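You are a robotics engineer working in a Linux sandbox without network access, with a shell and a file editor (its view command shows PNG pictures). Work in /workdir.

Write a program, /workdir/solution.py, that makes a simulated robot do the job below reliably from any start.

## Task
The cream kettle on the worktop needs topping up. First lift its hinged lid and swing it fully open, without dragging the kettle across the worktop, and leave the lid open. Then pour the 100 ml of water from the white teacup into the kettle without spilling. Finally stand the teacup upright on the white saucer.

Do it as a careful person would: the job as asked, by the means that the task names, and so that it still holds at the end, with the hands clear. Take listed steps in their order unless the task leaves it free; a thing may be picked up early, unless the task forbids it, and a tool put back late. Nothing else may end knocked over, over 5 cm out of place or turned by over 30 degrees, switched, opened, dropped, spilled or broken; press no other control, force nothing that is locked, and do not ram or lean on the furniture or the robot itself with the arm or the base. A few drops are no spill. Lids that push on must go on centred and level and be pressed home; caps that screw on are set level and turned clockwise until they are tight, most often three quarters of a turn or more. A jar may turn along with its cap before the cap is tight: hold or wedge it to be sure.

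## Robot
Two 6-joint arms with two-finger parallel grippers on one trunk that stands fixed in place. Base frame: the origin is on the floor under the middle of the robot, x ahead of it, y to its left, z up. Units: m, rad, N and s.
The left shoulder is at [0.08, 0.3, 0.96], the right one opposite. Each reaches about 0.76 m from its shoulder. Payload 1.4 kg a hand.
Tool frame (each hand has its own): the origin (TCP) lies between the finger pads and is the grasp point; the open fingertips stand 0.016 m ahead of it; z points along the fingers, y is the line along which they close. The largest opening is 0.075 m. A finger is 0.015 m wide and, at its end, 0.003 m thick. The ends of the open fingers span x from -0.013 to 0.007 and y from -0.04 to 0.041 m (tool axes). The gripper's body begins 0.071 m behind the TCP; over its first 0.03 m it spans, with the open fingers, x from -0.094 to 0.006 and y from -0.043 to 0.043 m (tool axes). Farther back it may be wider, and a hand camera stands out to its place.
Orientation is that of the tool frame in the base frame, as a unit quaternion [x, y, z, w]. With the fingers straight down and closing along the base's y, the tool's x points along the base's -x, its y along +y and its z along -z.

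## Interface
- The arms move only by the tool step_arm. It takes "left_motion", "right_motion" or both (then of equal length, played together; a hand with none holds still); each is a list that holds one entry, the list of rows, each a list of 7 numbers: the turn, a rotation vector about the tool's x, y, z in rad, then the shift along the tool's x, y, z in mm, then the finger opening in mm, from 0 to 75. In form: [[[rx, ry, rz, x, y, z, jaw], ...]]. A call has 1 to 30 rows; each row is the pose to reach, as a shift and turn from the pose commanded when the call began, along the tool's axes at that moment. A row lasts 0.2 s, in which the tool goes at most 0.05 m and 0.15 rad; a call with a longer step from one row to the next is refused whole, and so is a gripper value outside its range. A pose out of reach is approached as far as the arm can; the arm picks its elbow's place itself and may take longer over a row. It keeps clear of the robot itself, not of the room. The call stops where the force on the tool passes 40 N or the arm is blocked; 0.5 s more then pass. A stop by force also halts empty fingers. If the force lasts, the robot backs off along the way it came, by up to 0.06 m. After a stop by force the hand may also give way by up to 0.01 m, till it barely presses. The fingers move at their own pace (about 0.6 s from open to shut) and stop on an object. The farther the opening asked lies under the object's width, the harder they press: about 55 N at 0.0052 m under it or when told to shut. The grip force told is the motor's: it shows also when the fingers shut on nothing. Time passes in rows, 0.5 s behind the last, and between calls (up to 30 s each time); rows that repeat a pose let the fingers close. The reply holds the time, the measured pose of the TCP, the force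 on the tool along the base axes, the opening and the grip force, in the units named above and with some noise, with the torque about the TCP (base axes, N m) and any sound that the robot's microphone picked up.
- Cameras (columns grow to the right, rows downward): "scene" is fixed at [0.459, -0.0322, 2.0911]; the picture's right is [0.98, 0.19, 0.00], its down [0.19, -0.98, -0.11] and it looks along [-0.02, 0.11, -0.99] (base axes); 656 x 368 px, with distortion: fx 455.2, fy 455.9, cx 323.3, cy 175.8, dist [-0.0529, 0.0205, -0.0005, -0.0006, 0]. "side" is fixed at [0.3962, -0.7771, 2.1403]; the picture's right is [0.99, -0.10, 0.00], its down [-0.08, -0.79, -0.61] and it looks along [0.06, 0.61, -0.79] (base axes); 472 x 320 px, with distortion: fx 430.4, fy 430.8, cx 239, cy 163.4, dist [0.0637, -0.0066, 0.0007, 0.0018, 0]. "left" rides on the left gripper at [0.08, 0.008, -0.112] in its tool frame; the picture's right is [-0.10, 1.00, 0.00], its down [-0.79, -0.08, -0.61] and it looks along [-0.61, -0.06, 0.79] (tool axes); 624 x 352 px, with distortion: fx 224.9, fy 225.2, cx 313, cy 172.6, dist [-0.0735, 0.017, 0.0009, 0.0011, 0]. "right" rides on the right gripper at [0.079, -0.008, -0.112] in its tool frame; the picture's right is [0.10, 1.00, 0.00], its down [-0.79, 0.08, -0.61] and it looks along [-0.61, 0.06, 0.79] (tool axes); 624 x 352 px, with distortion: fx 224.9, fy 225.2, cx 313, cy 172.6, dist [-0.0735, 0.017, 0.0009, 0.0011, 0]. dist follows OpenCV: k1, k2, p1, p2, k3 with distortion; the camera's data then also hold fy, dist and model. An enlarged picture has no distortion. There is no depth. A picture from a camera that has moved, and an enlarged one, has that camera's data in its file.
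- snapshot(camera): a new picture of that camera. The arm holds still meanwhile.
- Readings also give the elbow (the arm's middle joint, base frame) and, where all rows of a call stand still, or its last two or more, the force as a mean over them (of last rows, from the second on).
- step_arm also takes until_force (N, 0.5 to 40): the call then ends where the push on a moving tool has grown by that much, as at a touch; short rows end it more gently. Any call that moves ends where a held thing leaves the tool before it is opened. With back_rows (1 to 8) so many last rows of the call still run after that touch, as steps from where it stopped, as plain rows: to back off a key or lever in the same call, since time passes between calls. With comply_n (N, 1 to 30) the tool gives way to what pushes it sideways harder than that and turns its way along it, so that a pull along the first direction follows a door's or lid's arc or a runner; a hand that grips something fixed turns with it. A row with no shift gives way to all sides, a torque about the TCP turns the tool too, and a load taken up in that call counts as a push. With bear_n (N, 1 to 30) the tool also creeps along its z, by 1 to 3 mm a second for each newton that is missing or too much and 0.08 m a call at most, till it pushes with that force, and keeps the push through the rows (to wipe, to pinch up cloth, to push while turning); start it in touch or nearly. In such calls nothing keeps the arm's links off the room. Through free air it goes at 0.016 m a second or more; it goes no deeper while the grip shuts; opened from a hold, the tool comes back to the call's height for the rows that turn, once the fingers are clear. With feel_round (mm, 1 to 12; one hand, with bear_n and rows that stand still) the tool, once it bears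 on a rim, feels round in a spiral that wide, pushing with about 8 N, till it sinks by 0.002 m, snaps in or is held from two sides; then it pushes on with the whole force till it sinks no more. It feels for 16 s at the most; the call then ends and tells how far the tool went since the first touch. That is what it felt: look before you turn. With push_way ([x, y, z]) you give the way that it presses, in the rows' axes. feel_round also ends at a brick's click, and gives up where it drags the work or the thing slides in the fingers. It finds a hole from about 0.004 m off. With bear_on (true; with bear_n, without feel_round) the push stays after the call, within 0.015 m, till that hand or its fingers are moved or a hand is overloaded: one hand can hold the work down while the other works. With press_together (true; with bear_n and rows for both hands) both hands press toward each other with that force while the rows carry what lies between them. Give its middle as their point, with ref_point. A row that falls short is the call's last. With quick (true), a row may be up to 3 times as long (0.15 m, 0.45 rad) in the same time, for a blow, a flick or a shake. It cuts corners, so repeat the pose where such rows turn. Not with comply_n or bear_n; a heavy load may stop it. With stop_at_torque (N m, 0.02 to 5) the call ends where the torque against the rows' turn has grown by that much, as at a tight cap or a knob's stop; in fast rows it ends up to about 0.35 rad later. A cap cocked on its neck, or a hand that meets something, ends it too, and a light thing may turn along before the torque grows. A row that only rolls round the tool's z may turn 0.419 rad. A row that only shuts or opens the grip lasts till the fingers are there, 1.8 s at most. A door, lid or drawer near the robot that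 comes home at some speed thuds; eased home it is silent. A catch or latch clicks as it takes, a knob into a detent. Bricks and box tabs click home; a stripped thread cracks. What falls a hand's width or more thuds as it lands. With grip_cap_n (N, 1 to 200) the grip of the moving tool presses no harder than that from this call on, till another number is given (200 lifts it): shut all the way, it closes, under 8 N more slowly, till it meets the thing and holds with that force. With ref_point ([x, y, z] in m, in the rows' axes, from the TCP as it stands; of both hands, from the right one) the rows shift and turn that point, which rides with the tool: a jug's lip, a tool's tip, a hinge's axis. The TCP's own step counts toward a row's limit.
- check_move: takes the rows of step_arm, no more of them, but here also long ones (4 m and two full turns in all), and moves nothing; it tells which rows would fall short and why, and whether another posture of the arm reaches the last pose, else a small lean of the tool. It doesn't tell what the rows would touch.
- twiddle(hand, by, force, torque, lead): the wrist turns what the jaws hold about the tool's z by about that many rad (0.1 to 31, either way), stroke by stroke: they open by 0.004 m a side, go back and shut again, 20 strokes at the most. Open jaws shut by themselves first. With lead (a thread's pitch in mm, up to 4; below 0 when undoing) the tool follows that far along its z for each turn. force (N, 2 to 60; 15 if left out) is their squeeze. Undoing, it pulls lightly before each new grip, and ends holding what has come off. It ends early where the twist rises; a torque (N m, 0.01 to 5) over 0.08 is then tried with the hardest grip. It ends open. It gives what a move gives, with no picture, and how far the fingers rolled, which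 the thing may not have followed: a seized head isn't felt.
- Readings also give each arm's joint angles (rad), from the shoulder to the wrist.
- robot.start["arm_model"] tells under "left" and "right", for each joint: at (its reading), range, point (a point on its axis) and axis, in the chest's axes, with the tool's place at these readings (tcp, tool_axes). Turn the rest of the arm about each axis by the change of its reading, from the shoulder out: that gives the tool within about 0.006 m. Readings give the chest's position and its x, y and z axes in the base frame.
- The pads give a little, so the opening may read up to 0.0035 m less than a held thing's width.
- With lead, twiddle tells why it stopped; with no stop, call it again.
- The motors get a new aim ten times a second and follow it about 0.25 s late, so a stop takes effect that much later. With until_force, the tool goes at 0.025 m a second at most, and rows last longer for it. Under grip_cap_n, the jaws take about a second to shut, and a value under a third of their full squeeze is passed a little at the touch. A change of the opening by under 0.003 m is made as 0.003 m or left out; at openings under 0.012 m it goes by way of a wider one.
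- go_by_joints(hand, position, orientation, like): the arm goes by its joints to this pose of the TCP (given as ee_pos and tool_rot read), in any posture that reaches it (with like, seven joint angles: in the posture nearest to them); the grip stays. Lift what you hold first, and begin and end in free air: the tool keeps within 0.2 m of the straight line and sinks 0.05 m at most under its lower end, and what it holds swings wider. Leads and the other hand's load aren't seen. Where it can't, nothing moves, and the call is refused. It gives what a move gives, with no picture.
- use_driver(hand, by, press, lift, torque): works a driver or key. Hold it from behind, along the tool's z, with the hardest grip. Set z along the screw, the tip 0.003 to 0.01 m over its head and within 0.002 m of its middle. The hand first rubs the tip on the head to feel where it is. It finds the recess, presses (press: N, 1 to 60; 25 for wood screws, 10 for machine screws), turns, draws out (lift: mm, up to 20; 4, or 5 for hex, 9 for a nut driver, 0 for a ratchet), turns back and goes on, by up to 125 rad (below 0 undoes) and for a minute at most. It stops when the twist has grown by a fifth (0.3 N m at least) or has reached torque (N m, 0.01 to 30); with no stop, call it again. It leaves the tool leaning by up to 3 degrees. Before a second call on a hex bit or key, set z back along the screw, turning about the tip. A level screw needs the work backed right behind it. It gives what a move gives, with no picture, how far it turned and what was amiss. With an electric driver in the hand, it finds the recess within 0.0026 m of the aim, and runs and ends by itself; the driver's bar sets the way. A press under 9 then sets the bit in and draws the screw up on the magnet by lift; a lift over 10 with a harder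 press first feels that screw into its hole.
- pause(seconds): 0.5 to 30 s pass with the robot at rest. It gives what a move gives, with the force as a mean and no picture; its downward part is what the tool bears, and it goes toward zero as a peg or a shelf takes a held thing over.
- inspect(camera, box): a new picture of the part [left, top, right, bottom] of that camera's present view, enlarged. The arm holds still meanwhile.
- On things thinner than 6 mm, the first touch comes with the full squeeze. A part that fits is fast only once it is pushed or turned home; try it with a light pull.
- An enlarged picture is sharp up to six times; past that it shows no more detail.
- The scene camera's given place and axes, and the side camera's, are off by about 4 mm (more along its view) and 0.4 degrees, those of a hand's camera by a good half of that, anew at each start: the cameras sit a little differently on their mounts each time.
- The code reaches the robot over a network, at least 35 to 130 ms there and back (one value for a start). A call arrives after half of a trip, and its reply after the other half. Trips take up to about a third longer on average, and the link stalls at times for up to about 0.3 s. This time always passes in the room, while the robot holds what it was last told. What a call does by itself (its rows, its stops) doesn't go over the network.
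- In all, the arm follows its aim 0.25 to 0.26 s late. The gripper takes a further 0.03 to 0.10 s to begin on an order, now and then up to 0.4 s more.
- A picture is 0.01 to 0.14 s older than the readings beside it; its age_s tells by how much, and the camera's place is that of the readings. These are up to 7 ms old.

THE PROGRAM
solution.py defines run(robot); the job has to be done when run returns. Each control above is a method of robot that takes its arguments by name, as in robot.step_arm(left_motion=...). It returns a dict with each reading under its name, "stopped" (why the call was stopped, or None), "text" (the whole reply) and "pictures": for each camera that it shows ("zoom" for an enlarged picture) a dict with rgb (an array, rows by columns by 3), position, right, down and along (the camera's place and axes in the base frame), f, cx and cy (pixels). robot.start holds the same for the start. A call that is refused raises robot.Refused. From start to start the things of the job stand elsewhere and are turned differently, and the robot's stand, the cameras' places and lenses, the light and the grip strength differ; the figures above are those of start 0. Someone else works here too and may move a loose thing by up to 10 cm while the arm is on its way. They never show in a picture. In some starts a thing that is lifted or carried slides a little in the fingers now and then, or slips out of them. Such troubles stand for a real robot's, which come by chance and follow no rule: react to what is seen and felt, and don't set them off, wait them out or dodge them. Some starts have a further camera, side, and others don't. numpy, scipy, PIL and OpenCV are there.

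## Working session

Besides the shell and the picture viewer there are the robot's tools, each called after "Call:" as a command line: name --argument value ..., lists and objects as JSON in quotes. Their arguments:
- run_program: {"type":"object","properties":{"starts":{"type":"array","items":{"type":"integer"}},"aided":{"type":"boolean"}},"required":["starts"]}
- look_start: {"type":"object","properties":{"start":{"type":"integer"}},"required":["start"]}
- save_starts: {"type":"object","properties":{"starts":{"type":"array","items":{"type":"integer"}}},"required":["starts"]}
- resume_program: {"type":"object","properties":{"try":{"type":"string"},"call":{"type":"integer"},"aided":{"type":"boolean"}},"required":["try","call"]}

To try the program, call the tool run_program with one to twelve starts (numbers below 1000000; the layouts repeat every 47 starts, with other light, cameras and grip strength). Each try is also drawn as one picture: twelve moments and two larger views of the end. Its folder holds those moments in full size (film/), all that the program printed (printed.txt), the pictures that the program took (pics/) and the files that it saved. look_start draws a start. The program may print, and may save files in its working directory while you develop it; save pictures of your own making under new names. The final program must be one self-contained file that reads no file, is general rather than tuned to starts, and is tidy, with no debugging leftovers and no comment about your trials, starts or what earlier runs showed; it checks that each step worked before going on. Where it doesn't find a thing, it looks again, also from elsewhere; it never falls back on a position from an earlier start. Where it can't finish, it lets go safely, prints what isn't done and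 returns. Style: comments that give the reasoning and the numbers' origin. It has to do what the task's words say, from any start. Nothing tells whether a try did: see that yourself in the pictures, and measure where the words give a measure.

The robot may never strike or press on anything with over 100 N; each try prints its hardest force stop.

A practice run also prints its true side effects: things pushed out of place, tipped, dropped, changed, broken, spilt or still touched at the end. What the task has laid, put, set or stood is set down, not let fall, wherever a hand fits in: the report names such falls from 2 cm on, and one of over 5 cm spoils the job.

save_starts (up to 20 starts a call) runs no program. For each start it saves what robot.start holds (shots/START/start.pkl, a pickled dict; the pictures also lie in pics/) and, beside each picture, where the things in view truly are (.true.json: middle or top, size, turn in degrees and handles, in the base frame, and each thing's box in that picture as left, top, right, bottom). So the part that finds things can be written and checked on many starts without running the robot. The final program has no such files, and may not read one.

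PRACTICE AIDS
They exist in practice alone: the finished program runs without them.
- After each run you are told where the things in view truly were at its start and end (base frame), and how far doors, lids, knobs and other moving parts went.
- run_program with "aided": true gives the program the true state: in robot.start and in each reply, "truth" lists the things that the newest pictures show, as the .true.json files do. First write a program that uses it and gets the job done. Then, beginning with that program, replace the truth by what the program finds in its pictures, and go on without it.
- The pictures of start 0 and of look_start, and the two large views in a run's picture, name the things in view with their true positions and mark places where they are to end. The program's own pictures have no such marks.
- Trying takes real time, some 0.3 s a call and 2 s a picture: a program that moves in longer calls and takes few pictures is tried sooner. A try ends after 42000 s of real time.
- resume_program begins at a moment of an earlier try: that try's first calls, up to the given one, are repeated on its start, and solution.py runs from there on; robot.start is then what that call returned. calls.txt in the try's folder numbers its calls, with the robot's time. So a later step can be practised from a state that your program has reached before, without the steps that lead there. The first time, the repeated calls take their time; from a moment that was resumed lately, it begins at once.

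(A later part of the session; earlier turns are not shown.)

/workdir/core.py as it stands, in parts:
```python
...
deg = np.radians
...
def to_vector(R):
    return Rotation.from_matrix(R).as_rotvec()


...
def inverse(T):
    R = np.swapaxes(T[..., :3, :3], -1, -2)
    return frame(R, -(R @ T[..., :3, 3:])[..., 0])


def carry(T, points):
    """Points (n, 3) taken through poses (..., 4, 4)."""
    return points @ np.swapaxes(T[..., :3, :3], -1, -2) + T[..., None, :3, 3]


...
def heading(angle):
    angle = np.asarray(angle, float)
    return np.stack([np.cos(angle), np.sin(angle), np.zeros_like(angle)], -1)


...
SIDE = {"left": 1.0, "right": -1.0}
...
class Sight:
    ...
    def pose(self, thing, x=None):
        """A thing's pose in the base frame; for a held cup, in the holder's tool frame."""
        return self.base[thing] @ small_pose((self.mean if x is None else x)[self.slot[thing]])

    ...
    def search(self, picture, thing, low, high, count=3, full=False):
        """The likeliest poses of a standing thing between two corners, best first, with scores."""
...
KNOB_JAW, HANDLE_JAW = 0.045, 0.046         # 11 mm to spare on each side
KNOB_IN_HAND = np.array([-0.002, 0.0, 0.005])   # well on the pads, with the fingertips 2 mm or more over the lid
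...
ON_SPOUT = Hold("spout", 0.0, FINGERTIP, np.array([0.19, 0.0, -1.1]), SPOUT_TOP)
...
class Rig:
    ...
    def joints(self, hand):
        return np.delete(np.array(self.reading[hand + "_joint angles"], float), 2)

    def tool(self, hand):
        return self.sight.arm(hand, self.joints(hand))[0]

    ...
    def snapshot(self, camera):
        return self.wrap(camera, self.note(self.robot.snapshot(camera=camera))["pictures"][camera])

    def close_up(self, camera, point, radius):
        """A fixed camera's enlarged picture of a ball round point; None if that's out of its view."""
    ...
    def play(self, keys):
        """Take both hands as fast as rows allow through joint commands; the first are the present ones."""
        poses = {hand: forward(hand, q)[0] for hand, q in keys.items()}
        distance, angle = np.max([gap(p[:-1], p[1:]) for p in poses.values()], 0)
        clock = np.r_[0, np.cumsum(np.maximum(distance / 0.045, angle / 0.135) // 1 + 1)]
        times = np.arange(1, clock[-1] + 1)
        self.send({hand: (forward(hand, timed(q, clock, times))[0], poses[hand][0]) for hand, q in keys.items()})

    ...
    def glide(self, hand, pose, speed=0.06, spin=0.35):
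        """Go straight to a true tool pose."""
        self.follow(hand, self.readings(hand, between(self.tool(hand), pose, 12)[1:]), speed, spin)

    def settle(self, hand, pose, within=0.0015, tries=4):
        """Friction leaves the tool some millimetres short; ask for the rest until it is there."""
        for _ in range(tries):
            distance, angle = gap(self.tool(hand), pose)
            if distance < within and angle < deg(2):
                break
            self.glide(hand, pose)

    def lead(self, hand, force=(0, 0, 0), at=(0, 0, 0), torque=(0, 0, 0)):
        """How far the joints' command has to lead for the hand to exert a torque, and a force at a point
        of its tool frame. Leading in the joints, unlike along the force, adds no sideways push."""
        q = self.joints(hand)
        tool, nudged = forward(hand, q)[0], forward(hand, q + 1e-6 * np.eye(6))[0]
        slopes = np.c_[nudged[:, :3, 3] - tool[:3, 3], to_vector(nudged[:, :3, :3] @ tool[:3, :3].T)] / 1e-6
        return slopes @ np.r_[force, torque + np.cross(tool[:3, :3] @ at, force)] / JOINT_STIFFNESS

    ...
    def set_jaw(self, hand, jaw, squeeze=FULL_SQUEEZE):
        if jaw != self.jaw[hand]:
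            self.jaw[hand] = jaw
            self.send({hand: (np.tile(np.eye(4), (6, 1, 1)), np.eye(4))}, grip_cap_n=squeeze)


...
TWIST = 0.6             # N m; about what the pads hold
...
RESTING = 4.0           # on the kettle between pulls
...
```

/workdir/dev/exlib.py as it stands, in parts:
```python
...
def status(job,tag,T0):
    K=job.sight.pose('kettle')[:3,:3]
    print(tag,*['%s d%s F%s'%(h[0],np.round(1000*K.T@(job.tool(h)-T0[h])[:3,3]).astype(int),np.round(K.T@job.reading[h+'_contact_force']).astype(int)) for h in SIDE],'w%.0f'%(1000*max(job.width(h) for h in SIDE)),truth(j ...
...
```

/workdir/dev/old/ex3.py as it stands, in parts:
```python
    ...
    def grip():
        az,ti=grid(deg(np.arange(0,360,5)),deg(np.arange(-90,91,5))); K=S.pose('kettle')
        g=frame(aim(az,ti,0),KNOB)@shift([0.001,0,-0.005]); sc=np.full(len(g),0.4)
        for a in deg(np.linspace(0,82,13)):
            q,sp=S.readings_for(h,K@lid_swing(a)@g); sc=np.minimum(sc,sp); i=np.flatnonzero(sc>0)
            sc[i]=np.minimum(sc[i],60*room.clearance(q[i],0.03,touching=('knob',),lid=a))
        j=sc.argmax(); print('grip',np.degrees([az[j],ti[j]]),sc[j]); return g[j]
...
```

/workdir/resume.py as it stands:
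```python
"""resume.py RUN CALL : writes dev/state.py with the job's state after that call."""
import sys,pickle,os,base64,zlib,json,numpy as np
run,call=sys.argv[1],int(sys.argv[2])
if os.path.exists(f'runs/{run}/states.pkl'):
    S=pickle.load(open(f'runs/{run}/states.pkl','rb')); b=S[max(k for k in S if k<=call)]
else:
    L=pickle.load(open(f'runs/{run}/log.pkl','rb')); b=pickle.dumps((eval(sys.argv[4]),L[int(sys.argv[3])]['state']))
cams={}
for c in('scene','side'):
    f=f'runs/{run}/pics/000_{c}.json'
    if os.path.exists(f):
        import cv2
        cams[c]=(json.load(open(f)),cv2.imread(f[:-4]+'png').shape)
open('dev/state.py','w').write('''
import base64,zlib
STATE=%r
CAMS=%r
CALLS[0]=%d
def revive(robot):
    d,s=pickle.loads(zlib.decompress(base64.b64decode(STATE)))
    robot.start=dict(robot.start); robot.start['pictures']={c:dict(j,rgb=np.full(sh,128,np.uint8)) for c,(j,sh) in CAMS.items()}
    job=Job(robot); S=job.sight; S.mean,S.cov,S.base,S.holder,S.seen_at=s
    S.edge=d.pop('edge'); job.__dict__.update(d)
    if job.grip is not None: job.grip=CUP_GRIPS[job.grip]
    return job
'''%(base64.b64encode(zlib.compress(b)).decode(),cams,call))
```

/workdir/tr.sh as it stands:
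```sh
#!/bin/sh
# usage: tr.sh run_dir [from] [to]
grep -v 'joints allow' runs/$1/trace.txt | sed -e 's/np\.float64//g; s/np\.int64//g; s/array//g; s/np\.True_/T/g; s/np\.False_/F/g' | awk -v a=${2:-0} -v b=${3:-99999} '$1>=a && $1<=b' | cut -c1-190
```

```bash
cd /workdir && cat > t_catch.py <<'E'
import re,glob,sys,numpy as np
for f in sorted(glob.glob('runs/*/trace.txt')):
    run=f.split('/')[1]
    if run[:3]<sys.argv[1]: continue
    L=[l for l in open(f) if ' fit ' not in l]
    for i,l in enumerate(L):
        if 'work_catch' not in l: continue
        plan=[m for m in L[:i] if 'plan (' in m and ('spout' in m or 'handle' in m)][-1:]
        g=lambda m:re.search(r'TRUE lid (\S+) piv \[(.*?)\] tilt (\S+) yaw (\S+)',m)
        first=g(L[i-1]); n=0; last=None; stop=''
        for m in L[i+1:]:
            if 'knob w' in m: n+=1; last=m
            elif 'left the tool' in m and '!' in m: stop='LEFT'; n+=1
            elif 'blocked' in m and '!' in m: stop='BLOCKED'; n+=1
            elif 'clear_hands' in m: break
        nxt=[m for m in L[i+1+n:] if 'knob w' in m][:1]
        a=first and np.array(eval(first[2])); b=nxt and g(nxt[0])
        p=plan and re.sub(r'np\.float64|array|[\(\)\[\]\' ]','',plan[0].split('plan')[1]).strip()[:28]
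        print(run,p,'pulls',n,stop,'lid',last and g(last) and g(last)[1],'then',b and b[1],'shift %.0f turn %.0f'%(1000*np.linalg.norm(np.array(eval(b[2]))-a),float(b[4])-float(first[4])) if first and b and b[4]!='None' and first[4]!='None' else '')
E
python t_catch.py 030
```

```text
046_start28 right,75.,80.,0.,spout,0.86, pulls 10  lid 2.9 then [] 
046_start44 left,98.,80.,0.,handle,-0.96 pulls 2  lid 6.9 then 2.9 shift 1 turn -1
046_start7 left,98.,80.,0.,handle,-0.96 pulls 2  lid 7.4 then 2.7 shift 4 turn 0
047_start18 right,248.,87.,0.,handle,-0. pulls 1  lid 5.0 then 2.8 shift 0 turn 0
047_start2 left,98.,87.,0.,spout,-0.235 pulls 2  lid 4.7 then 2.9 shift 2 turn -1
047_start28 right,75.,80.,0.,spout,0.86, pulls 8  lid 6.4 then 2.9 shift 1 turn 0
047_start3 left,270.,80.,0.,spout,0.984 pulls 1  lid 3.5 then 2.8 shift 1 turn 0
047_start4 right,105.,87.,0.,spout,0.60 pulls 1  lid 4.1 then 2.9 shift 1 turn 0
047_start5 right,128.,87.,0.,spout,0.,0 pulls 11 LEFT lid 0.0 then 2.9 shift 10 turn 1
047_start8 right,90.,80.,0.,spout,0.959 pulls 13  lid 0.0 then 0.0 shift 4 turn 2
047_start8 right,90.,80.,0.,spout,0.959 pulls 11 LEFT lid 0.0 then 2.9 shift 9 turn 4
050_start1 left,278.,80.,0.,spout,0.959 pulls 3  lid 6.5 then 2.9 shift 3 turn 2
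050_start18 right,255.,93.,0.,handle,-0. pulls 1  lid 4.9 then 2.8 shift 1 turn 0
050_start29 left,285.,87.,0.,spout,0.959 pulls 3  lid 4.1 then 3.0 shift 1 turn 1
050_start34 left,278.,87.,0.,spout,0.917 pulls 5  lid 4.4 then 3.0 shift 1 turn 1
050_start6 right,240.,93.,0.,handle,-0. pulls 3  lid 6.4 then 4.1 shift 4 turn 0
050_start8 right,90.,80.,0.,spout,0.959 pulls 8  lid 29.9 then 2.9 shift 14 turn 5
055_start12 right,240.,93.,0.,handle,-0. pulls 3  lid 6.1 then 2.7 shift 4 turn 1
055_start17 left,270.,80.,0.,spout,0.933 pulls 8 LEFT lid 0.0 then 2.9 shift 1 turn 0
055_start19 right,233.,93.,0.,handle,-0. pulls 3  lid 7.2 then 3.1 shift 4 turn 1
055_start21 left,240.,93.,0.,spout,0.128 pulls 8 LEFT lid 0.1 then 2.9 shift 26 turn -15
055_start37 right,225.,93.,0.,handle,-0. pulls 6  lid 16.9 then 2.9 shift 7 turn 4
055_start40 left,128.,93.,0.,handle,-0.9 pulls 8  lid 0.1 then 0.0 shift 2 turn 0
055_start43 left,255.,87.,0.,spout,0.604 pulls 2  lid 4.3 then 2.9 shift 1 turn 0
055_start9 left,270.,80.,0.,spout,0.984 pulls 1  lid 2.9 then 2.8 shift 1 turn 0
```

```bash
cd /workdir && ./tr.sh 055_start21 83 122 | grep ' fit \|knob\|= ' | cut -c1-140; echo;  ./tr.sh 055_start37 100 122 | grep ' fit \|knob\|= ' | cut -c1-140; ./tr.sh 055_start37 144 154 | grep ' fit \|knob\|= ' | cut -c1-140; ls dev
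```

```text
 84     fit 30 scene kettle 0.57/1076 lid 0.66/261 z3.9 LID 0.5/2.9 [0.733, 0.154, 1.109]
 85     fit 31 side kettle 0.56/1005 lid 0.67/256 z1.0 LID 0.5/2.9 [0.733, 0.154, 1.109]
 85     = [0.739 0.094 0.91 ] 116
 87    fit 32 scene kettle 0.60/1088 lid 0.71/281 z0.9 LID 2.5/2.9 [0.733, 0.154, 1.109]
 87    fit 33 side kettle 0.55/1015 lid 0.68/264 z0.4 LID 1.7/2.9 [0.733, 0.154, 1.109]
 87    fit 32 scene kettle 0.40/1066 lid 0.01/288 z0.8 LID 82.3/2.9 [0.733, 0.154, 1.109]
 87    fit 33 side kettle 0.45/889 lid 0.02/160 z1.0 LID 82.2/2.9 [0.733, 0.154, 1.109]
 87    = False
 89    fit 34 left kettle 0.47/718 lid 0.49/362 z0.8 LID 2.0/2.9 [0.733, 0.154, 1.109] CUP err [-2.  2. -0.] tilt 0/0
 89    fit 34 left kettle 0.47/718 lid 0.49/362 z0.8 LID 2.0/2.9 [0.733, 0.154, 1.109]
 90    fit 35 scene kettle 0.64/1055 lid 0.71/280 z0.9 LID 2.5/2.9 [0.733, 0.154, 1.109]
 91    fit 36 side kettle 0.66/872 lid 0.73/264 z0.7 LID 2.3/2.9 [0.733, 0.154, 1.109]
 91    fit 34 left kettle 0.61/694 lid 0.80/338 z1.3 LID 2.7/2.9 [0.733, 0.154, 1.109] CUP err [-2.  2. -0.] tilt 0/0
 93    fit 37 left kettle 0.67/535 lid 0.68/407 z2.4 LID 3.3/2.9 [0.733, 0.154, 1.109] CUP err [-2.  2. -0.] tilt 0/0
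 95    fit 38 left kettle 0.44/676 lid 0.85/174 z1.1 LID 3.3/2.9 [0.733, 0.154, 1.109] CUP err [-2.  2. -0.] tilt 0/0
 95    fit 38 left kettle 0.44/692 lid 0.86/176 z1.4 LID 3.3/2.9 [0.733, 0.154, 1.109]
 96    fit 39 scene kettle 0.87/585 lid 0.75/181 z0.9 LID 3.3/2.9 [0.733, 0.154, 1.109]
 97    fit 40 side kettle 0.49/711 lid 0.82/155 z0.7 LID 3.2/2.9 [0.733, 0.154, 1.109]
 97    fit 38 left kettle 0.44/648 lid 0.83/174 z0.6 LID 3.2/2.9 [0.733, 0.154, 1.109] CUP err [-2.  2. -0.] tilt 0/0
 97    fit 38 left kettle 0.29/696 lid 0.23/155 z2.9 LID 3.2/2.9 [0.733, 0.154, 1.109]
 99    fit 41 left kettle 0.50/660 lid 0.89/170 z1.1 LID 3.2/2.9 [0.733, 0.154, 1.109] CUP err [-2.  3. -0.] tilt 0/0
102    fit 42 left kettle 0.49/606 lid 0.85/146 z2.0 LID 3.2/2.9 [0.733, 0.154, 1.109] CUP err [-2.  3. -0.] tilt 0/0
103    = [ 0.1 -0.1  0.4]
105   knob w23 a1.0 [-13   5 221] [-402  704  208] roll -1 TRUE lid 2.9 piv [0.733, 0.154, 1.109] tilt 0 yaw 99.0
107    fit 43 left kettle 0.36/433 lid 0.56/100 z2.3 LID 10.2/11.8 [0.734, 0.153, 1.109]
109    fit 44 left kettle 0.35/428 lid 0.42/104 z1.2 LID 18.4/19.4 [0.732, 0.153, 1.109]
109    = 16.5
110   knob w23 a16.9 [ -6   4 240] [-402  704  208] roll -19 TRUE lid 19.4 piv [0.732, 0.153, 1.109] tilt 0 yaw 98.0
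112    fit 45 left kettle 0.91/596 lid 0.86/280 z3.5 LID 81.9/82.0 [0.717, 0.163, 1.109]
112    = 81.9
113   knob w23 a79.9 [ 65   4 272] [-466  664  208] roll -53 TRUE lid 82.0 piv [0.717, 0.163, 1.109] tilt 0 yaw 106.0
118     fit 46 scene kettle 0.86/1076 lid 0.73/268 z5.7 LID 84.2/81.7 [0.717, 0.163, 1.109]
119     fit 47 side kettle 0.88/994 lid 0.62/168 z4.3 LID 81.3/81.7 [0.717, 0.163, 1.109]
121     fit 49 scene kettle 0.83/1096 lid 0.69/291 z3.3 LID 84.1/81.7 [0.717, 0.163, 1.109]
122     fit 50 side kettle 0.89/924 lid 0.77/129 z1.4 LID 84.2/81.7 [0.717, 0.163, 1.109]
122     = [0.73  0.105 0.91 ] 106

102    = [-1.1  1.7 -3.9]
104   knob w24 a-0.4 [-11   2 219] [ 226 -754  217] roll -1 TRUE lid 2.9 piv [0.645, -0.1, 1.109] tilt 0 yaw -162.0
106    fit 35 right kettle 0.47/556 lid 0.45/80 z2.6 LID 10.4/7.7 [0.642, -0.101, 1.109]
108    fit 36 right kettle 0.38/566 lid 0.60/113 z3.7 LID 18.9/14.8 [0.639, -0.103, 1.109]
108    = 15.5
109   knob w24 a15.5 [  3   5 234] [ 226 -754  217] roll -9 TRUE lid 14.9 piv [0.639, -0.103, 1.109] tilt 0 yaw -165.0
111    fit 37 right kettle 0.32/954 lid 0.09/478 z2.6 LID 78.3/75.0 [0.636, -0.104, 1.109]
111    = 81.0
112   knob w24 a81.4 [ 73   1 277] [ 226 -754  217] roll -24 TRUE lid 75.0 piv [0.636, -0.104, 1.109] tilt 0 yaw -166.0
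116     fit 38 scene kettle 0.72/1061 lid 0.12/204 z4.6 LID 80.9/2.9 [0.636, -0.104, 1.109]
117     fit 39 side kettle 0.71/1032 lid 0.02/178 z4.6 LID 81.0/2.9 [0.636, -0.104, 1.109]
119     fit 41 scene kettle 0.71/1066 lid 0.10/204 z0.7 LID 80.9/2.9 [0.636, -0.104, 1.109]
120     fit 42 side kettle 0.72/1026 lid 0.07/173 z0.7 LID 80.9/2.9 [0.636, -0.104, 1.109]
120     = [ 0.691 -0.085  0.91 ] -166
122    fit 43 scene kettle 0.79/1203 lid 0.64/335 z0.7 LID 2.4/2.9 [0.636, -0.104, 1.109]
122    fit 44 side kettle 0.82/1089 lid 0.70/227 z0.8 LID 2.5/2.9 [0.636, -0.104, 1.109]
122    fit 43 scene kettle 0.71/1053 lid 0.10/204 z0.4 LID 82.0/2.9 [0.636, -0.104, 1.109]
122    fit 44 side kettle 0.73/1016 lid 0.07/174 z0.3 LID 82.0/2.9 [0.636, -0.104, 1.109]
122    = False
144   knob w23 a0.6 [-11  -2 220] [ 312 -727  216] roll 0 TRUE lid 2.9 piv [0.636, -0.104, 1.109] tilt 0 yaw -166.0
146    fit 56 right kettle 0.73/431 lid 0.94/64 z1.4 LID 2.8/4.9 [0.635, -0.104, 1.109]
148    fit 57 right kettle 0.68/542 lid 0.85/99 z1.2 LID 17.2/18.2 [0.635, -0.105, 1.109]
148    = 17.2
149   knob w23 a16.0 [ -3  -3 238] [ 301 -731  216] roll 9 TRUE lid 18.2 piv [0.635, -0.105, 1.109] tilt 0 yaw -165.0
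151    fit 58 right kettle 0.39/842 lid 0.19/441 z2.7 LID 74.5/69.1 [0.622, -0.108, 1.109]
153    fit 59 right kettle 0.36/896 lid 0.14/434 z2.7 LID 80.3/76.0 [0.622, -0.108, 1.109]
153    = 82.5
154   knob w23 a82.6 [ 74   0 274] [ 301 -731  216] roll 24 TRUE lid 76.0 piv [0.622, -0.108, 1.109] tilt 0 yaw -158.0
ex.py
exlib.py
old
spy.py
state.py
trace.py
```

```bash
cd /workdir && cat dev/exlib.py dev/spy.py; sed -n '80,200p' dev/trace.py; cat mk.sh; cat dev/ex.py | head -30; sed -n 60,78p runs/055_start21/calls.txt
```

```text
def truth(job):
    r=job.note(job.robot.snapshot(camera='scene')); T={t['name']:t for t in r['truth']}
    l,k=T.get('kettle lid',{}),T.get('kettle',{})
    return 'lid %s piv %s tilt %s yaw %s'%(l.get('now'),l.get('pivot'),k.get('tilt'),k.get('yaw'))
def status(job,tag,T0):
    K=job.sight.pose('kettle')[:3,:3]
    print(tag,*['%s d%s F%s'%(h[0],np.round(1000*K.T@(job.tool(h)-T0[h])[:3,3]).astype(int),np.round(K.T@job.reading[h+'_contact_force']).astype(int)) for h in SIDE],'w%.0f'%(1000*max(job.width(h) for h in SIDE)),truth(job))
def wrench_lead(job,hand,f,t=np.zeros(3),q=None,at=None):
    q = job.joints(hand) if q is None else q
    tool, nudged = forward(hand, q)[0], forward(hand, q + 1e-6 * np.eye(6))[0]
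    slopes = np.c_[nudged[:, :3, 3] - tool[:3, 3], to_vector(nudged[:, :3, :3] @ tool[:3, :3].T)] / 1e-6
    if at is not None: t=t+np.cross(tool[:3,:3]@at,f)
    return slopes @ np.r_[f, t] / JOINT_STIFFNESS
def pulses(job,hand,way,pre,forces,extra=4.0,at=FINGERTIP,twist=0.55,quick=False,htorque=0.0):
    o=other(hand); K=job.sight.pose('kettle')[:3,:3]; T0={h:job.tool(h) for h in SIDE}
    q0={h:job.joints(h) for h in SIDE}
    up=wrench_lead(job,hand,Z,at=KNOB_IN_HAND); tw=wrench_lead(job,hand,0*Z,twist*K[:,1]); dn=wrench_lead(job,o,K@way,htorque*K[:,1],at=at)
    print('leads',up,tw,dn,q0)
    now={hand:0*up,o:pre*dn}; tw0=tw
    for F in forces:
        D=max(F+extra,8)
        tw=tw0*(1+to_vector(job.tool(hand)[:3,:3]@T0[hand][:3,:3].T)@K[:,1]*10/twist*np.array([0,0,0,0,0,1]))
        keys=[(now[hand],now[o]),(3*up+tw,D*dn),(F*up+tw,D*dn),None,None,None,(3*up+tw,D*dn),(3*up+tw,6*dn)]
        rows={hand:[],o:[]}; last=keys[0]
        for i,k in enumerate(keys[1:]):
            k=k or last
            n=1
            for h,a,b in zip((hand,o),last,k):
                d,an=gap(forward(h,q0[h]+a)[0],forward(h,q0[h]+b)[0]); m=3 if quick and i==5 else 1; n=max(n,int(max(d/0.045,an/0.135)/m)+1)
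            for h,a,b in zip((hand,o),last,k): rows[h]+=list(np.linspace(a,b,n+1)[1:])
            last=k
        try: job.send({h:(forward(h,q0[h]+np.array(rows[h]))[0],forward(h,q0[h]+now[h])[0]) for h in SIDE},**({'quick':True} if quick else {}))
        except Setback as e: print(e); status(job,F,T0); return
        now={hand:last[0],o:last[1]}
        print('%.1f'%np.degrees(to_vector(job.tool(hand)[:3,:3]@T0[hand][:3,:3].T)@K[:,1]),end=' '); status(job,'%.1f'%F,T0)
        if job.tool(hand)[2,3]-T0[hand][2,3]>0.0055: break
    job.send({h:(forward(h,q0[h]+np.linspace(now[h],now[h]*(h==o),4))[0],forward(h,q0[h]+now[h])[0]) for h in SIDE}); status(job,'relax',T0)
SPY=True
_pu=plan_unlatching; _ps=plan_swing
def plan_unlatching(*a):
    p=_pu(*a); say('plan',p and (p[0],np.round(p[1]*[57.3,57.3,1]),p[2].name,p[3][:3,2])); return p
def plan_swing(*a):
    p=_ps(*a); say('plan',p and (p[0],p[1]*[57.3,57.3,1],'%.0f'%np.degrees(p[2]),p[3])); return p
_hm=Sight.handle_marks
def _h(s,P,t):
    mm=_hm(s,P,t); m=mm[0]; i=m.argmax(); far=np.abs((t-t[i]+np.pi)%(2*np.pi)-np.pi)>0.35
    say('marks',P.idx,P.camera,'now %.0f best %.0f at %.0f other %.0f'%(m[[-1,0,1]].max(),m[i],np.degrees(t[i]),m[far].max()),'len',mm[1][[0,i]]); return mm
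Sight.handle_marks=_h
SPY=False
_run=run
def run(robot):
    try: (experiment if 'experiment' in globals() else _run)(Counting(robot))
    except Setback as e: print('SETBACK',e)
    finally: pickle.dump(LOG,open('log.pkl','wb')); pickle.dump(STATES,open('states.pkl','wb'))
cat src/[a-y]_*.py > core.py; cp core.py solution.py; for f in "$@"; do cat dev/$f.py >> solution.py; done; python -m py_compile solution.py && python -c "import core"

def experiment(robot):
    job=revive(robot); JOB[0]=job; job.effort=1
    global plan_swing
    plan_swing=lambda s:('left',np.array([deg(202.5),deg(80),-0.6]),LID_OPEN,[])
    Job.lid_is_open=lambda s: job.sight.lid>deg(70)
    job.open_lid(); print(truth(job))
60 97.5 s step_arm
61 99.5 s step_arm
62 99.6 s snapshot
63 102.2 s step_arm
64 102.3 s snapshot
65 105.1 s step_arm
66 105.2 s snapshot
67 108.1 s step_arm
68 108.2 s snapshot
69 111.8 s step_arm
70 111.9 s snapshot
71 115.5 s step_arm
72 115.6 s snapshot
73 119.6 s step_arm
74 119.7 s snapshot
75 124.5 s step_arm
76 124.6 s snapshot
77 129.0 s step_arm
78 131.2 s step_arm
```

```bash
cd /workdir && python resume.py 055_start21 62 && cat > dev/ex.py <<'E'

def experiment(robot):
    job=revive(robot); JOB[0]=job
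    hand,holder='left','right'; grip=np.array([deg(240),deg(93),0]); hold=ON_SPOUT; self=job
    T0={h:job.tool(h) for h in SIDE}
    kettle, shut = self.sight.pose("kettle"), self.tool(hand)
    axis = kettle[:3, :3] @ heading(grip[0])
    pull, twist = self.lead(hand, Z, KNOB_IN_HAND), self.lead(hand, torque=TWIST * np.sin(grip[0]) * axis)
    through = carry(inverse(self.tool(holder)) @ kettle, hold.through[None])[0]
    press, rest = self.lead(holder, kettle[:3, :3] @ hold.force, through), self.joints(holder)
    print(pull,press,self.joints(hand),rest)
    resting, last = rest + self.lead(holder, -RESTING * Z), self.joints(hand)
    base=last; lastd=resting
    for force in (6,10,13,14.5,16,18):
        hard=base+twist+force*pull; down=rest+max(force,8)*press
        try: self.play({hand:[last,hard,hard,hard],holder:[lastd,down,down,down]})
        except Setback as e: print(e); status(job,force,T0); job.close_up('scene',kettle[:3,3]+0.15*Z,0.2); job.snapshot('left'); job.snapshot('right'); return
        last,lastd=hard,down
        status(job,force,T0); job.close_up('scene',kettle[:3,3]+0.15*Z,0.2)
        if 'side' in job.fixed_cameras: job.close_up('side',kettle[:3,3]+0.15*Z,0.2)
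        if job.tool(hand)[2,3]-shut[2,3]>0.015: break
E
sh mk.sh trace spy state exlib ex
```

```text
(no output)
```

Call:
resume_program --try "055_start21" --call 62 --aided true

```text
start 21: the program ran to its end; ended at 102 s after 5 calls; force stops 0; side effects: kettle lid is still touched; kettle is still touched; picture: runs/056_start21/film.png
truly, at the start (base frame, m): kettle lid middle [0.732, 0.088, 1.109], turned to -0.0 degrees (shut 0.0, open 82.0); teacup middle [0.427, 0.279, 0.941], turned 69.0 degrees; kettle middle [0.722, 0.114, 1.008], turned 113.0 degrees; saucer middle [0.483, -0.211, 0.92], turned -1.0 degrees; dishwasher power button middle [0.4, 0.22, 0.771], slid to -0.0 (shut 0.0, open 0.002); dishwasher start button middle [0.4, -0.12, 0.771], slid to -0.0 (shut 0.0, open 0.002); dishwasher program dial middle [0.391, 0.16, 0.777], turned to 0.0 degrees (shut 0.0, open 240.0); top right waiters' station drawer middle [0.626, -0.422, 0.788], slid to 0.0 (shut 0.0, open 0.475); second right waiters' station drawer middle [0.626, -0.422, 0.642], slid to 0.0 (shut 0.0, open 0.475); kettle base middle [0.728, -0.265, 0.921], turned -90.0 degrees
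truly, at the end (base frame, m): kettle lid middle [0.733, 0.088, 1.109], turned to -0.0 degrees (shut 0.0, open 82.0); teacup middle [0.427, 0.279, 0.941], turned 69.0 degrees; kettle middle [0.722, 0.114, 1.008], turned 114.0 degrees; saucer middle [0.483, -0.211, 0.92], turned -1.0 degrees; lid middle [0.898, 0.2, 1.12], turned -90.0 degrees; kettle switch middle [0.801, 0.174, 0.932], turned to 0.0 degrees (shut 0.0, open 14.0); water bottle middle [0.898, 0.2, 1.016], turned -90.0 degrees; dishwasher tablet middle [0.908, 0.036, 0.925], turned 180.0 degrees; ramekin middle [0.908, 0.05, 0.933], turned 180.0 degrees; dishwasher tablet middle [0.908, 0.064, 0.925], turned 180.0 degrees; kettle base middle [0.728, -0.265, 0.921], turned -90.0 degrees; washing-up liquid's pump middle [0.899, 0.37, 1.106], slid to -0.0 (shut 0.0, open 0.015); pump bottle of washing-up liquid middle [0.908, 0.37, 0.996], turned -180.0 degrees
truly, parts that move: kettle lid turns from 0 (shut) to 82 (open) degrees: -0 at the start, -0 to -0 on the way, -0 at the end; dishwasher power button slides from 0 (shut) to 2 (open) mm: -0 at the start, -0 to -0 on the way, -0 at the end; dishwasher start button slides from 0 (shut) to 2 (open) mm: -0 at the start, -0 to -0 on the way, -0 at the end; dishwasher program dial turns from 0 (shut) to 240 (open) degrees: 0 at the start, 0 to 0 on the way, 0 at the end; top right waiters' station drawer slides from 0 (shut) to 475 (open) mm: 0 at the start, 0 to 0 on the way, 0 at the end; second right waiters' station drawer slides from 0 (shut) to 475 (open) mm: 0 at the start, 0 to 0 on the way, 0 at the end; kettle switch turns from 0 (shut) to 14 (open) degrees: -0 at the start, -0 to -0 on the way, 0 at the end; washing-up liquid's pump slides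 from 0 (shut) to 15 (open) mm: -0 at the start, -0 to -0 on the way, -0 at the end
[ 0.    -0.009 -0.006 -0.024 -0.001  0.   ] [ 0.002  0.01   0.007  0.029 -0.004  0.001] [ 0.398  0.855  0.845 -0.237  1.899  0.03 ] [ 0.403  1.103  0.599 -0.342  1.464  0.037]
the arm stopped (stopped in row 5 (left hand): the arm was blocked; the commanded pose is now the measured one)
6 l d[0 0 2] F[0 0 0] r d[-1  0  1] F[ 0 14  0] w22 lid 0.0 piv [0.71, 0.141, 1.109] tilt 0 yaw 114.0
```

```bash
cd /workdir && ls runs | tail -3 && ls src dev && cat runs/056_start21/calls.txt | tail -6 && cat src/b_sight.py | sed -n '150,490p'
```

```text
055_start43
055_start9
056_start21
dev:
ex.py
exlib.py
old
spy.py
state.py
trace.py

src:
a_geometry.py
b_sight.py
c_room.py
d_l_lid_plans.py
d_m_cup_plans.py
e_rig.py
f_scout.py
g_job.py
62 99.6 s snapshot
63 101.7 s step_arm
64 101.8 s snapshot
65 102.0 s inspect
66 102.2 s snapshot
67 102.3 s snapshot
            uv = np.clip(uv[ahead], -2000, 2000)
            hull = cv2.convexHull(uv.astype(np.float32), returnPoints=False)[:, 0]
            cv2.fillConvexPoly(labels, np.round(uv[hull] * 8).astype(np.int32), index, shift=3)
            if tone >= PLAIN:
                cv2.polylines(labels, [np.round(uv[hull]).astype(np.int32)], True, index, 4)
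                continue
            ends = np.r_[hull, hull[0]]
            run = np.linalg.norm(np.diff(np.clip(uv[ends], 0, picture.size), axis=0), axis=1)
            run = np.r_[0, np.cumsum(run + 1e-6)]
            steps = np.arange(0, run[-1], max(spacing, run[-1] / 150))
            local = np.stack([np.interp(steps, run, points[ahead][ends, k]) for k in range(3)], -1)
            way = unit(np.diff(uv[ends], axis=0))[np.searchsorted(run, steps, "right") - 1]
            drawn.append((index, name, tone, local, np.stack([way[:, 1], -way[:, 0]], -1)))

        self.labels, self.size = labels, picture.size
        self.tones = np.array([layer[1] for layer in layers] + [0])
        self.owners = np.array([layer[0] for layer in layers] + [""])
        columns = [(np.zeros(0, "U6"), np.zeros(0, int), np.zeros((0, 3)), np.zeros((0, 2)))]
        for index, name, tone, local, normal in drawn:
            uv = picture.pixels(camera, carry(frames[name], local))[0]
            within, beyond = self.label(uv - 1.5 * normal), self.label(uv + 2 * normal)
            behind = self.tones[beyond]
            shows = picture.inside(uv) & (within == index) & (behind < PLAIN)
            shows &= (behind != tone) | ((tone == WHITE) & (self.owners[beyond] != name))
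            # Where a pale part ends in front of a dark one, the edge looks like the dark one's.
            flipped = (behind == DARK)[shows]
            columns.append((np.full(len(flipped), name), np.where(flipped, DARK, tone), local[shows],
                            np.where(flipped[:, None], -1, 1) * normal[shows]))
        self.rides, self.tone, self.local, self.normal = (np.concatenate(c) for c in zip(*columns))

    def label(self, uv):
        spot = np.clip(np.round(uv).astype(int), 0, self.size - 1)
        return self.labels[spot[..., 1], spot[..., 0]]

    def of(self, thing):
        return (self.rides == thing) | (self.rides == FITTING.get(thing))

    def points(self, frames):
        world = np.empty_like(self.local)
        for name in set(self.rides):
            mine = self.rides == name
            world[mine] = carry(frames[name], self.local[mine])
        return world


CHANCE = 0.2        # the agreement that an outline finds where there is nothing but grain

# The new estimate; for each thing the share of its visible outline that lies on edges, with that
# outline's length in pixels; and by how many standard deviations the estimate would change.
Fit = namedtuple("Fit", "mean cov support surprise")


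def six(across, up, lean, turn):
    """Spreads of a pose: level shift, upward shift, lean and turn about the upright."""
    return np.array([across, across, up, lean, lean, turn])


class Sight:
    """An iterated Kalman filter over the things' poses and the errors of the arms and cameras."""

    # Constant joint offsets, a shift at the arm's foot and one at the tool, and the elbow's sag
    # explain the hands' true poses to about 2 mm and 0.35 degrees; "play" stands for the rest and
    # fades as the arm moves on. The cameras' spreads are those that the robot's description gives.
    PLAY = deg([0.15, 0.15, 0.2, 0.3, 0.3, 0.3])
    ARM_SPREADS = {"joints": deg([0.8, 1.0, 2.2, 3.5, 2.2, 3.0]), "foot": np.full(3, 0.012),
                   "tool": np.full(3, 0.004), "sag": deg([1.0]), "play": PLAY,
                   "mount": six(0.0015, 0.002, deg(0.25), deg(0.25))}
    FIXED_CAMERA = six(0.004, 0.007, deg(0.4), deg(0.4))

    def __init__(self):
        spreads = {thing: np.full(6, 1e-4) for thing in PARTS}
        spreads["lid"] = np.array([1e-3])
        spreads.update({camera: self.FIXED_CAMERA for camera in ("scene", "side")})
        spreads.update({(hand, k): v for hand in SIDE for k, v in self.ARM_SPREADS.items()})
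        ends = np.cumsum([len(v) for v in spreads.values()])
        self.slot = {k: np.arange(e - len(v), e) for (k, v), e in zip(spreads.items(), ends)}
        self.mean = np.zeros(ends[-1])
        self.cov = np.diag(np.concatenate(list(spreads.values())) ** 2)
        self.base = {}          # the pose from which each known thing's six numbers count
        self.holder = None      # the hand whose tool frame carries the cup's base pose
        self.edge = None        # x of the worktop's front
        self.seen_at = {}
        self.failed_aims = []   # hands and joint readings that led to a setback
        self.random = np.random.default_rng(0)

    # ---- what is known

    def reset(self, key, spread, value=0.0):
        i = self.slot[key]
        self.cov[i, :] = self.cov[:, i] = 0.0
        self.cov[i, i], self.mean[i] = np.square(spread), value

    def loosen(self, key, spread):
        """Allow for a change: spread is one for each number, or rows of changes that go together."""
        changes = np.diag(spread) if np.ndim(spread) == 1 else spread
        self.cov[np.ix_(self.slot[key], self.slot[key])] += changes.T @ changes

    def put(self, thing, pose, spread, holder=None):
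        self.base[thing] = pose
        self.reset(thing, np.maximum(spread, 1e-4))
        if thing == "cup":
            self.holder = holder

    def spread(self, key):
        return np.sqrt(self.cov.diagonal()[self.slot[key]])

    @property
    def lid(self):
        return float(self.mean[self.slot["lid"]][0])

    def pose(self, thing, x=None):
        """A thing's pose in the base frame; for a held cup, in the holder's tool frame."""
        return self.base[thing] @ small_pose((self.mean if x is None else x)[self.slot[thing]])

    def parts(self, thing):
        return PARTS[thing] + (BARE_PARTS if thing == "kettle" and self.lid > deg(20) else [])

    def offsets(self, hand, q, x):
        # The sag goes with the forearm's lever about the elbow.
        error = x[self.slot[hand, "joints"]] + x[self.slot[hand, "play"]] + np.zeros_like(q)
        error[..., 2] += x[self.slot[hand, "sag"]][0] * np.sin(q[..., 1] + q[..., 2] - FOREARM_BEND)
        return error

    def arm(self, hand, q, x=None):
        """Like forward(), but where the arm truly is at these joint readings."""
        x = self.mean if x is None else x
        tool, joints, axis = forward(hand, q + self.offsets(hand, q, x))
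        foot = x[self.slot[hand, "foot"]]
        return shift(foot) @ tool @ shift(x[self.slot[hand, "tool"]]), joints + foot, axis

    def readings_for(self, hand, T):
        """Like solve(), but the joint readings at which the tool truly has these poses."""
        x = self.mean
        q = solve(hand, shift(-x[self.slot[hand, "foot"]]) @ T @ shift(-x[self.slot[hand, "tool"]]))
        readings = q[0] - self.offsets(hand, q[0], x)
        room = np.minimum(readings - JOINT_LOW, JOINT_HIGH - readings).min(-1)
        return readings, np.minimum(np.minimum(room, q[1]), readings[..., 2] - FOREARM_BEND - LEAST_ELBOW)

    def frames(self, joints, x=None):
        x = self.mean if x is None else x
        frames = {thing: self.pose(thing, x) for thing in self.base}
        if "kettle" in frames:
            frames["lid"] = frames["kettle"] @ lid_swing(x[self.slot["lid"]][0])
        if self.holder:
            frames["cup"] = self.arm(self.holder, joints[self.holder], x)[0] @ frames["cup"]
        return dict(frames, handle=frames.get("cup"))

    def camera(self, picture, x=None):
        x, name = self.mean if x is None else x, picture.camera
        if name not in SIDE:
            return picture.pose @ small_pose(x[self.slot[name]])
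        q = picture.joints[name]
        mount = inverse(forward(name, q)[0]) @ picture.pose @ small_pose(x[self.slot[name, "mount"]])
        return self.arm(name, q, x)[0] @ mount

    def screens(self, picture):
        """The parts of the robot that may hide things, and the worktop's front for a camera below it."""
        parts, eye = [], self.camera(picture)[:3, 3]
        if self.edge and eye[2] < WORKTOP:
            parts.append(block((self.edge,), eye[1] + np.linspace(-0.3, 0.3, 61), WORKTOP + 0.002 - np.linspace(0, 0.2, 21)))
        for hand in SIDE:
            tool, joints, _ = self.arm(hand, picture.joints[hand])
            parts += [carry(tool, part) for part in gripper_parts(picture.jaws[hand])]
            if hand != picture.camera:
                parts += [rod(a, b, 0.045) for a, b in zip(joints, joints[1:])]
                parts.append(rod(*carry(tool, CAMERA_STALK), 0.019))
        return parts

    # ---- fitting

    def fade_play(self, picture):
        for hand in SIDE:
            q, i = picture.joints[hand], self.slot[hand, "play"]
            kept = np.exp(-np.linalg.norm(q - self.seen_at.get(hand, q)) / 0.8)
            self.mean[i] *= kept
            self.cov[i, :] *= kept
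            self.cov[:, i] *= kept
            self.cov[i, i] += (1 - kept ** 2) * self.PLAY ** 2
            self.seen_at[hand] = q

    def fit(self, picture, things):
        """Fit these things to a picture; the estimate itself stays as it is."""
        self.fade_play(picture)
        named = list(things) + [FITTING[thing] for thing in things if thing in FITTING]
        keys = [key for key in named + [picture.camera] if key in self.slot]
        for hand in sorted({picture.camera, self.holder if "cup" in things else None} & set(SIDE)):
            keys += [(hand, k) for k in self.ARM_SPREADS]
        active = np.concatenate([self.slot[k] for k in keys])
        prior = self.cov[np.ix_(active, active)]
        stiffness = np.linalg.inv(prior)
        gain = self.cov[:, active] @ stiffness
        hidden = self.screens(picture)
        parts = [p for thing in things for p in self.parts(thing)]
        parts += [(n, PLAIN, p) for thing in self.base if thing not in (*things, "saucer") for n, _, p in PARTS[thing]]

        def linearise(change, spacing):
            x = self.mean + gain @ change
            outline = Outline(picture, self.camera(picture, x), self.frames(picture.joints, x), parts, hidden, spacing)

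            def where(x):
                return picture.pixels(self.camera(picture, x), outline.points(self.frames(picture.joints, x)))

            uv, depth = where(x)
            slopes = [(where(x + 1e-5 * (np.arange(len(x)) == i))[0] - uv) / 1e-5 for i in active]
            return outline, uv, picture.focal[0] / np.maximum(depth, 0.02) / 1000, np.stack(slopes, -1)

        # Coarse to fine: random draws from what is still possible, scored on blurred edges.
        change, cloud, nothing = np.zeros(len(active)), prior, Fit(self.mean, self.cov, dict.fromkeys(named, (0.0, 0)), 0.0)
        for blur, draws in ((4.0, 4000), (2.5, 2000), (1.5, 1000), (1.0, 600)):
            outline, uv, _, J = linearise(change, 6.0)
            if len(uv) < 10:
                return nothing
            tried = self.random.standard_normal((draws, len(active))) @ np.linalg.cholesky(cloud).T
            tried[0] = 0.0
            moved = uv + (tried @ J.reshape(-1, len(active)).T).reshape(draws, -1, 2)
            cost = (((change + tried) @ stiffness) * (change + tried)).sum(1)
            score = picture.agreement(moved, outline.normal, outline.tone, blur).sum(1)
            along = np.einsum("pi,pij->pj", outline.normal, J)
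            pinned = np.linalg.inv(stiffness + 2 * along.T @ along / len(uv) / blur ** 2)
            # Only the part of the best draw that shows in the picture is kept; the rest is chance.
            shows = along.T @ along
            change = np.linalg.solve(stiffness + shows, shows @ (change + tried[np.argmax(score - 0.1 * cost)]))
            cloud = (pinned + pinned.T) / 2

        # Then Gauss-Newton on the nearest edge along each point's normal. A point is good to half
        # a pixel or half a millimetre, and the errors of neighbouring points go together.
        for reach in (4.0, 3.0, 2.0, 2.0):
            outline, uv, per_mm, J = linearise(change, 4.0)
            if len(uv) < 10:
                return nothing
            noise = np.maximum(0.6, 0.5 * per_mm)
            offsets = noise[:, None] * np.linspace(-1.5, 1.5, 25) * reach
            normal, tone = outline.normal[:, None], outline.tone[:, None]
            strength = picture.edge(uv[:, None] + offsets[..., None] * normal, normal, tone, 0.8)
            peak = strength.argmax(1)
            miss = offsets[np.arange(len(uv)), peak]
            found = (peak > 0) & (peak < 24) & (strength.max(1) > 1.5)
            found &= picture.shade_fits(uv, outline.normal, outline.tone, 1.0) > 0.3
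            along = np.einsum("pi,pij->pj", outline.normal, J)
            step = np.zeros(len(active))
            for _ in range(4):
                weight = found / (1 + ((miss - along @ step) / noise) ** 2) / noise ** 2 / 6
                information = stiffness + along.T @ (weight[:, None] * along)
                step = np.linalg.solve(information, along.T @ (weight * miss) - stiffness @ change)
            change = change + step
        found &= np.abs(miss - along @ step) < 2 * noise
        cov = self.cov - gain @ (prior - np.linalg.inv(information)) @ gain.T
        # Dark before a dark background says little either way.
        blind = (outline.tone == DARK) & (picture.at(picture.paleness, uv + np.array([-2, 2])[:, None, None]
                                                     * outline.normal).max(0)[:, 0] < 0.1)
        votes = np.where(blind & ~found, 0.3, 1.0)
        support = {t: (found[outline.of(t)].sum() / max(votes[outline.of(t)].sum(), 1), 4 * votes[outline.of(t)].sum())
                   for t in named}
        return Fit(self.mean + gain @ change, (cov + cov.T) / 2, support, np.sqrt(change @ stiffness @ change))

    # ---- searching

    def water(self, picture, places):
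        """How much greener (Lab units) than its rim the inside of a cup at these places looks:
        3 to 6 with water in it, about 0 without. It needs a view from well above."""
        camera = self.camera(picture)
        inside, rim = (picture.at(picture.lab, picture.pixels(camera, places[:, None] + turned([ring], 12))[0])
                       for ring in ((0.012, 0.045), (CUP_R, CUP_TOP)))
        return np.median(rim[..., 1], 1) - np.median(inside[..., 1], 1)

    def handle_marks(self, picture, turns):
        """For each of these turns of the cup about its axis, by how many pixels more of its handle's
        outline lies on edges than would by chance, and how many are in view."""
        camera, frames, hidden = self.camera(picture), self.frames(picture.joints), self.screens(picture)
        if "kettle" in frames:
            hidden += [carry(frames[name], points) for name, _, points in PARTS["kettle"]]
        marks = []
        for turn in turns:
            frames["handle"] = frames["cup"] @ frame(rot(Z, turn))
            outline = Outline(picture, camera, frames, PARTS["cup"], hidden, 2.0)
            mine = outline.rides == "handle"
            uv, normal = picture.pixels(camera, outline.points(frames)[mine])[0], outline.normal[mine]
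            votes = picture.agreement(uv + np.array([-1.5, 0, 1.5])[:, None, None] * normal, normal, WHITE, 1.2)
            marks.append(((votes.max(0) - CHANCE).sum(), len(uv)))
        return 2.0 * np.transpose(marks)

    def front_edge(self, picture):
        """x of the worktop's front edge: the first line across a view from above on the way from the
        kettle to the robot. The worktop's grain makes steps of up to 2 Lab units, the edge 9 or more."""
        nearest = self.pose("kettle")[0, 3]
        xs, ys = np.arange(nearest, nearest - 0.5, -0.002), np.arange(-0.3, 0.3, 0.005)
        uv = picture.pixels(self.camera(picture), block(xs, ys, (WORKTOP,)))[0].reshape(len(xs), len(ys), 2)
        lab = cv2.blur(picture.at(picture.lab, uv), (5, 1))
        steps = np.median(np.linalg.norm(lab[4:] - lab[:-4], axis=-1) * picture.inside(uv[4:]), axis=1)
        first = np.argmax(steps > 4.0)
        return xs[2 + first + np.argmax(steps[first:first + 4])] if steps[first] > 4.0 else None

    def search(self, picture, thing, low, high, count=3, full=False):
        """The likeliest poses of a standing thing between two corners, best first, with scores."""
        camera, frames = self.camera(picture), self.frames(picture.joints)
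        hidden = self.screens(picture)
        hidden += [carry(frames[n], p) for other in self.base if other != thing and other != "saucer"
                   for n, _, p in PARTS[other]]

        def scores(x, y, yaw, parts, shifts, blur):
            pose = standing(x, y, yaw)
            own = {thing: pose, "handle": pose, "lid": pose @ lid_swing(self.lid)}
            outline = Outline(picture, camera, own, parts, (), 4.0)
            if len(outline.local) < 10:
                return np.zeros((2, len(shifts)))
            pick = np.linspace(0, len(outline.local) - 1, min(len(outline.local), 200)).astype(int)
            uv = picture.pixels(camera, outline.points(own)[pick] + shifts[:, None])[0]
            seen = picture.inside(uv) & (cover.label(uv) < 0)
            votes = picture.agreement(uv, outline.normal[pick], outline.tone[pick], blur) * seen
            # What is hidden neither counts for a place nor fully against it.
            share = votes.sum(1) / (0.5 * seen.sum(1) + 0.5 * len(pick))
            if full and picture.camera not in SIDE:
                share *= np.clip(self.water(picture, shifts + [x, y, WORKTOP]) / 2.0, 0.4, 1.0)
            return share, (votes - CHANCE * seen).mean(1) * len(outline.local)

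        cover = Outline(picture, camera, {}, [], hidden)
        middle = np.r_[(np.asarray(low) + high) / 2, WORKTOP]
        per_m = picture.focal[0] / np.linalg.norm(middle - camera[:3, 3])
        pace, tile = 0.003, 0.12
        blur = float(np.clip(np.round(per_m * pace * 0.6, 1), 1.0, 3.0))
        round_parts = [p for p in ROUND_PARTS[thing] if p[0] != "lid" or self.lid < deg(10)]
        shifts = block(*[np.arange(-tile / 2, tile / 2, pace)] * 2, (0.0,))
        spots, marks = [], []
        for x, y in zip(*grid(*(np.arange(a + tile / 2, b + tile / 2, tile) for a, b in zip(low, high)))):
            spots.append(shifts[:, :2] + [x, y])
            marks.append(scores(x, y, 0.0, round_parts, shifts, blur)[0])
        spots, marks = np.concatenate(spots), np.concatenate(marks)
        marks[(spots > high).any(1)] = 0.0
        results = []
        near = block(*[np.arange(-0.014, 0.0141, 0.002)] * 2, (0.0,))
        yaws = deg(np.arange(0, 360, 6)) if len(PARTS[thing]) > 1 else [0.0]
        for _ in range(count):
            spot = spots[marks.argmax()]
            marks[np.linalg.norm(spots - spot, axis=1) < 0.025] = 0.0
            # The turn that explains the most edges wins, or hiding the handle would do as well.
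            shares, totals = np.stack([scores(*spot, yaw, self.parts(thing), near, blur) for yaw in yaws], 1)
            i, j = np.unravel_index(totals.argmax(), totals.shape)
            results.append((shares[i, j], standing(*(spot + near[j, :2]), yaws[i])))
        return sorted(results, key=lambda result: -result[0])
```

```bash
cd /workdir && cat > dev/ex.py <<'E'

def experiment(robot):
    job=revive(robot); JOB[0]=job
    hand,holder='left','right'; grip=np.array([deg(240),deg(93),0]); hold=ON_SPOUT; self=job
    T0={h:job.tool(h) for h in SIDE}
    kettle, shut = self.sight.pose("kettle"), self.tool(hand)
    axis = -kettle[:3, :3] @ heading(grip[0])
    pull, twist = self.lead(hand, Z, KNOB_IN_HAND), self.lead(hand, torque=axis)
    through = carry(inverse(self.tool(holder)) @ kettle, hold.through[None])[0]
    press, rest = self.lead(holder, kettle[:3, :3] @ hold.force, through), self.joints(holder)
    print(twist, job.reading['left_finger_force'])
    resting = rest + self.lead(holder, -RESTING * Z)
    for T,n in ((0.6,2),(1.0,2),(1.5,2),(2.0,1)):
        base=self.joints(hand); R0=self.tool(hand)[:3,:3]; down=rest+12*press
        hard=base+T*twist+2*pull
        try: self.play({hand:[base,base,base]+n*[hard]+[base,base],holder:[resting]+(n+3)*[down]+[resting]})
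        except Setback as e: print(e); status(job,T,T0); return
        print('slip %.1f'%np.degrees(to_vector(self.tool(hand)[:3,:3]@R0.T)@axis), 'torque %.2f'%(np.array(job.reading['left_ft_torque'])@axis),end=' '); status(job,T,T0)
        job.set_jaw(hand,KNOB_JAW); job.glide(hand,shut); job.settle(hand,shut); job.set_jaw(hand,0.0)
E
sh mk.sh trace spy state exlib ex
```

```text
(no output)
```

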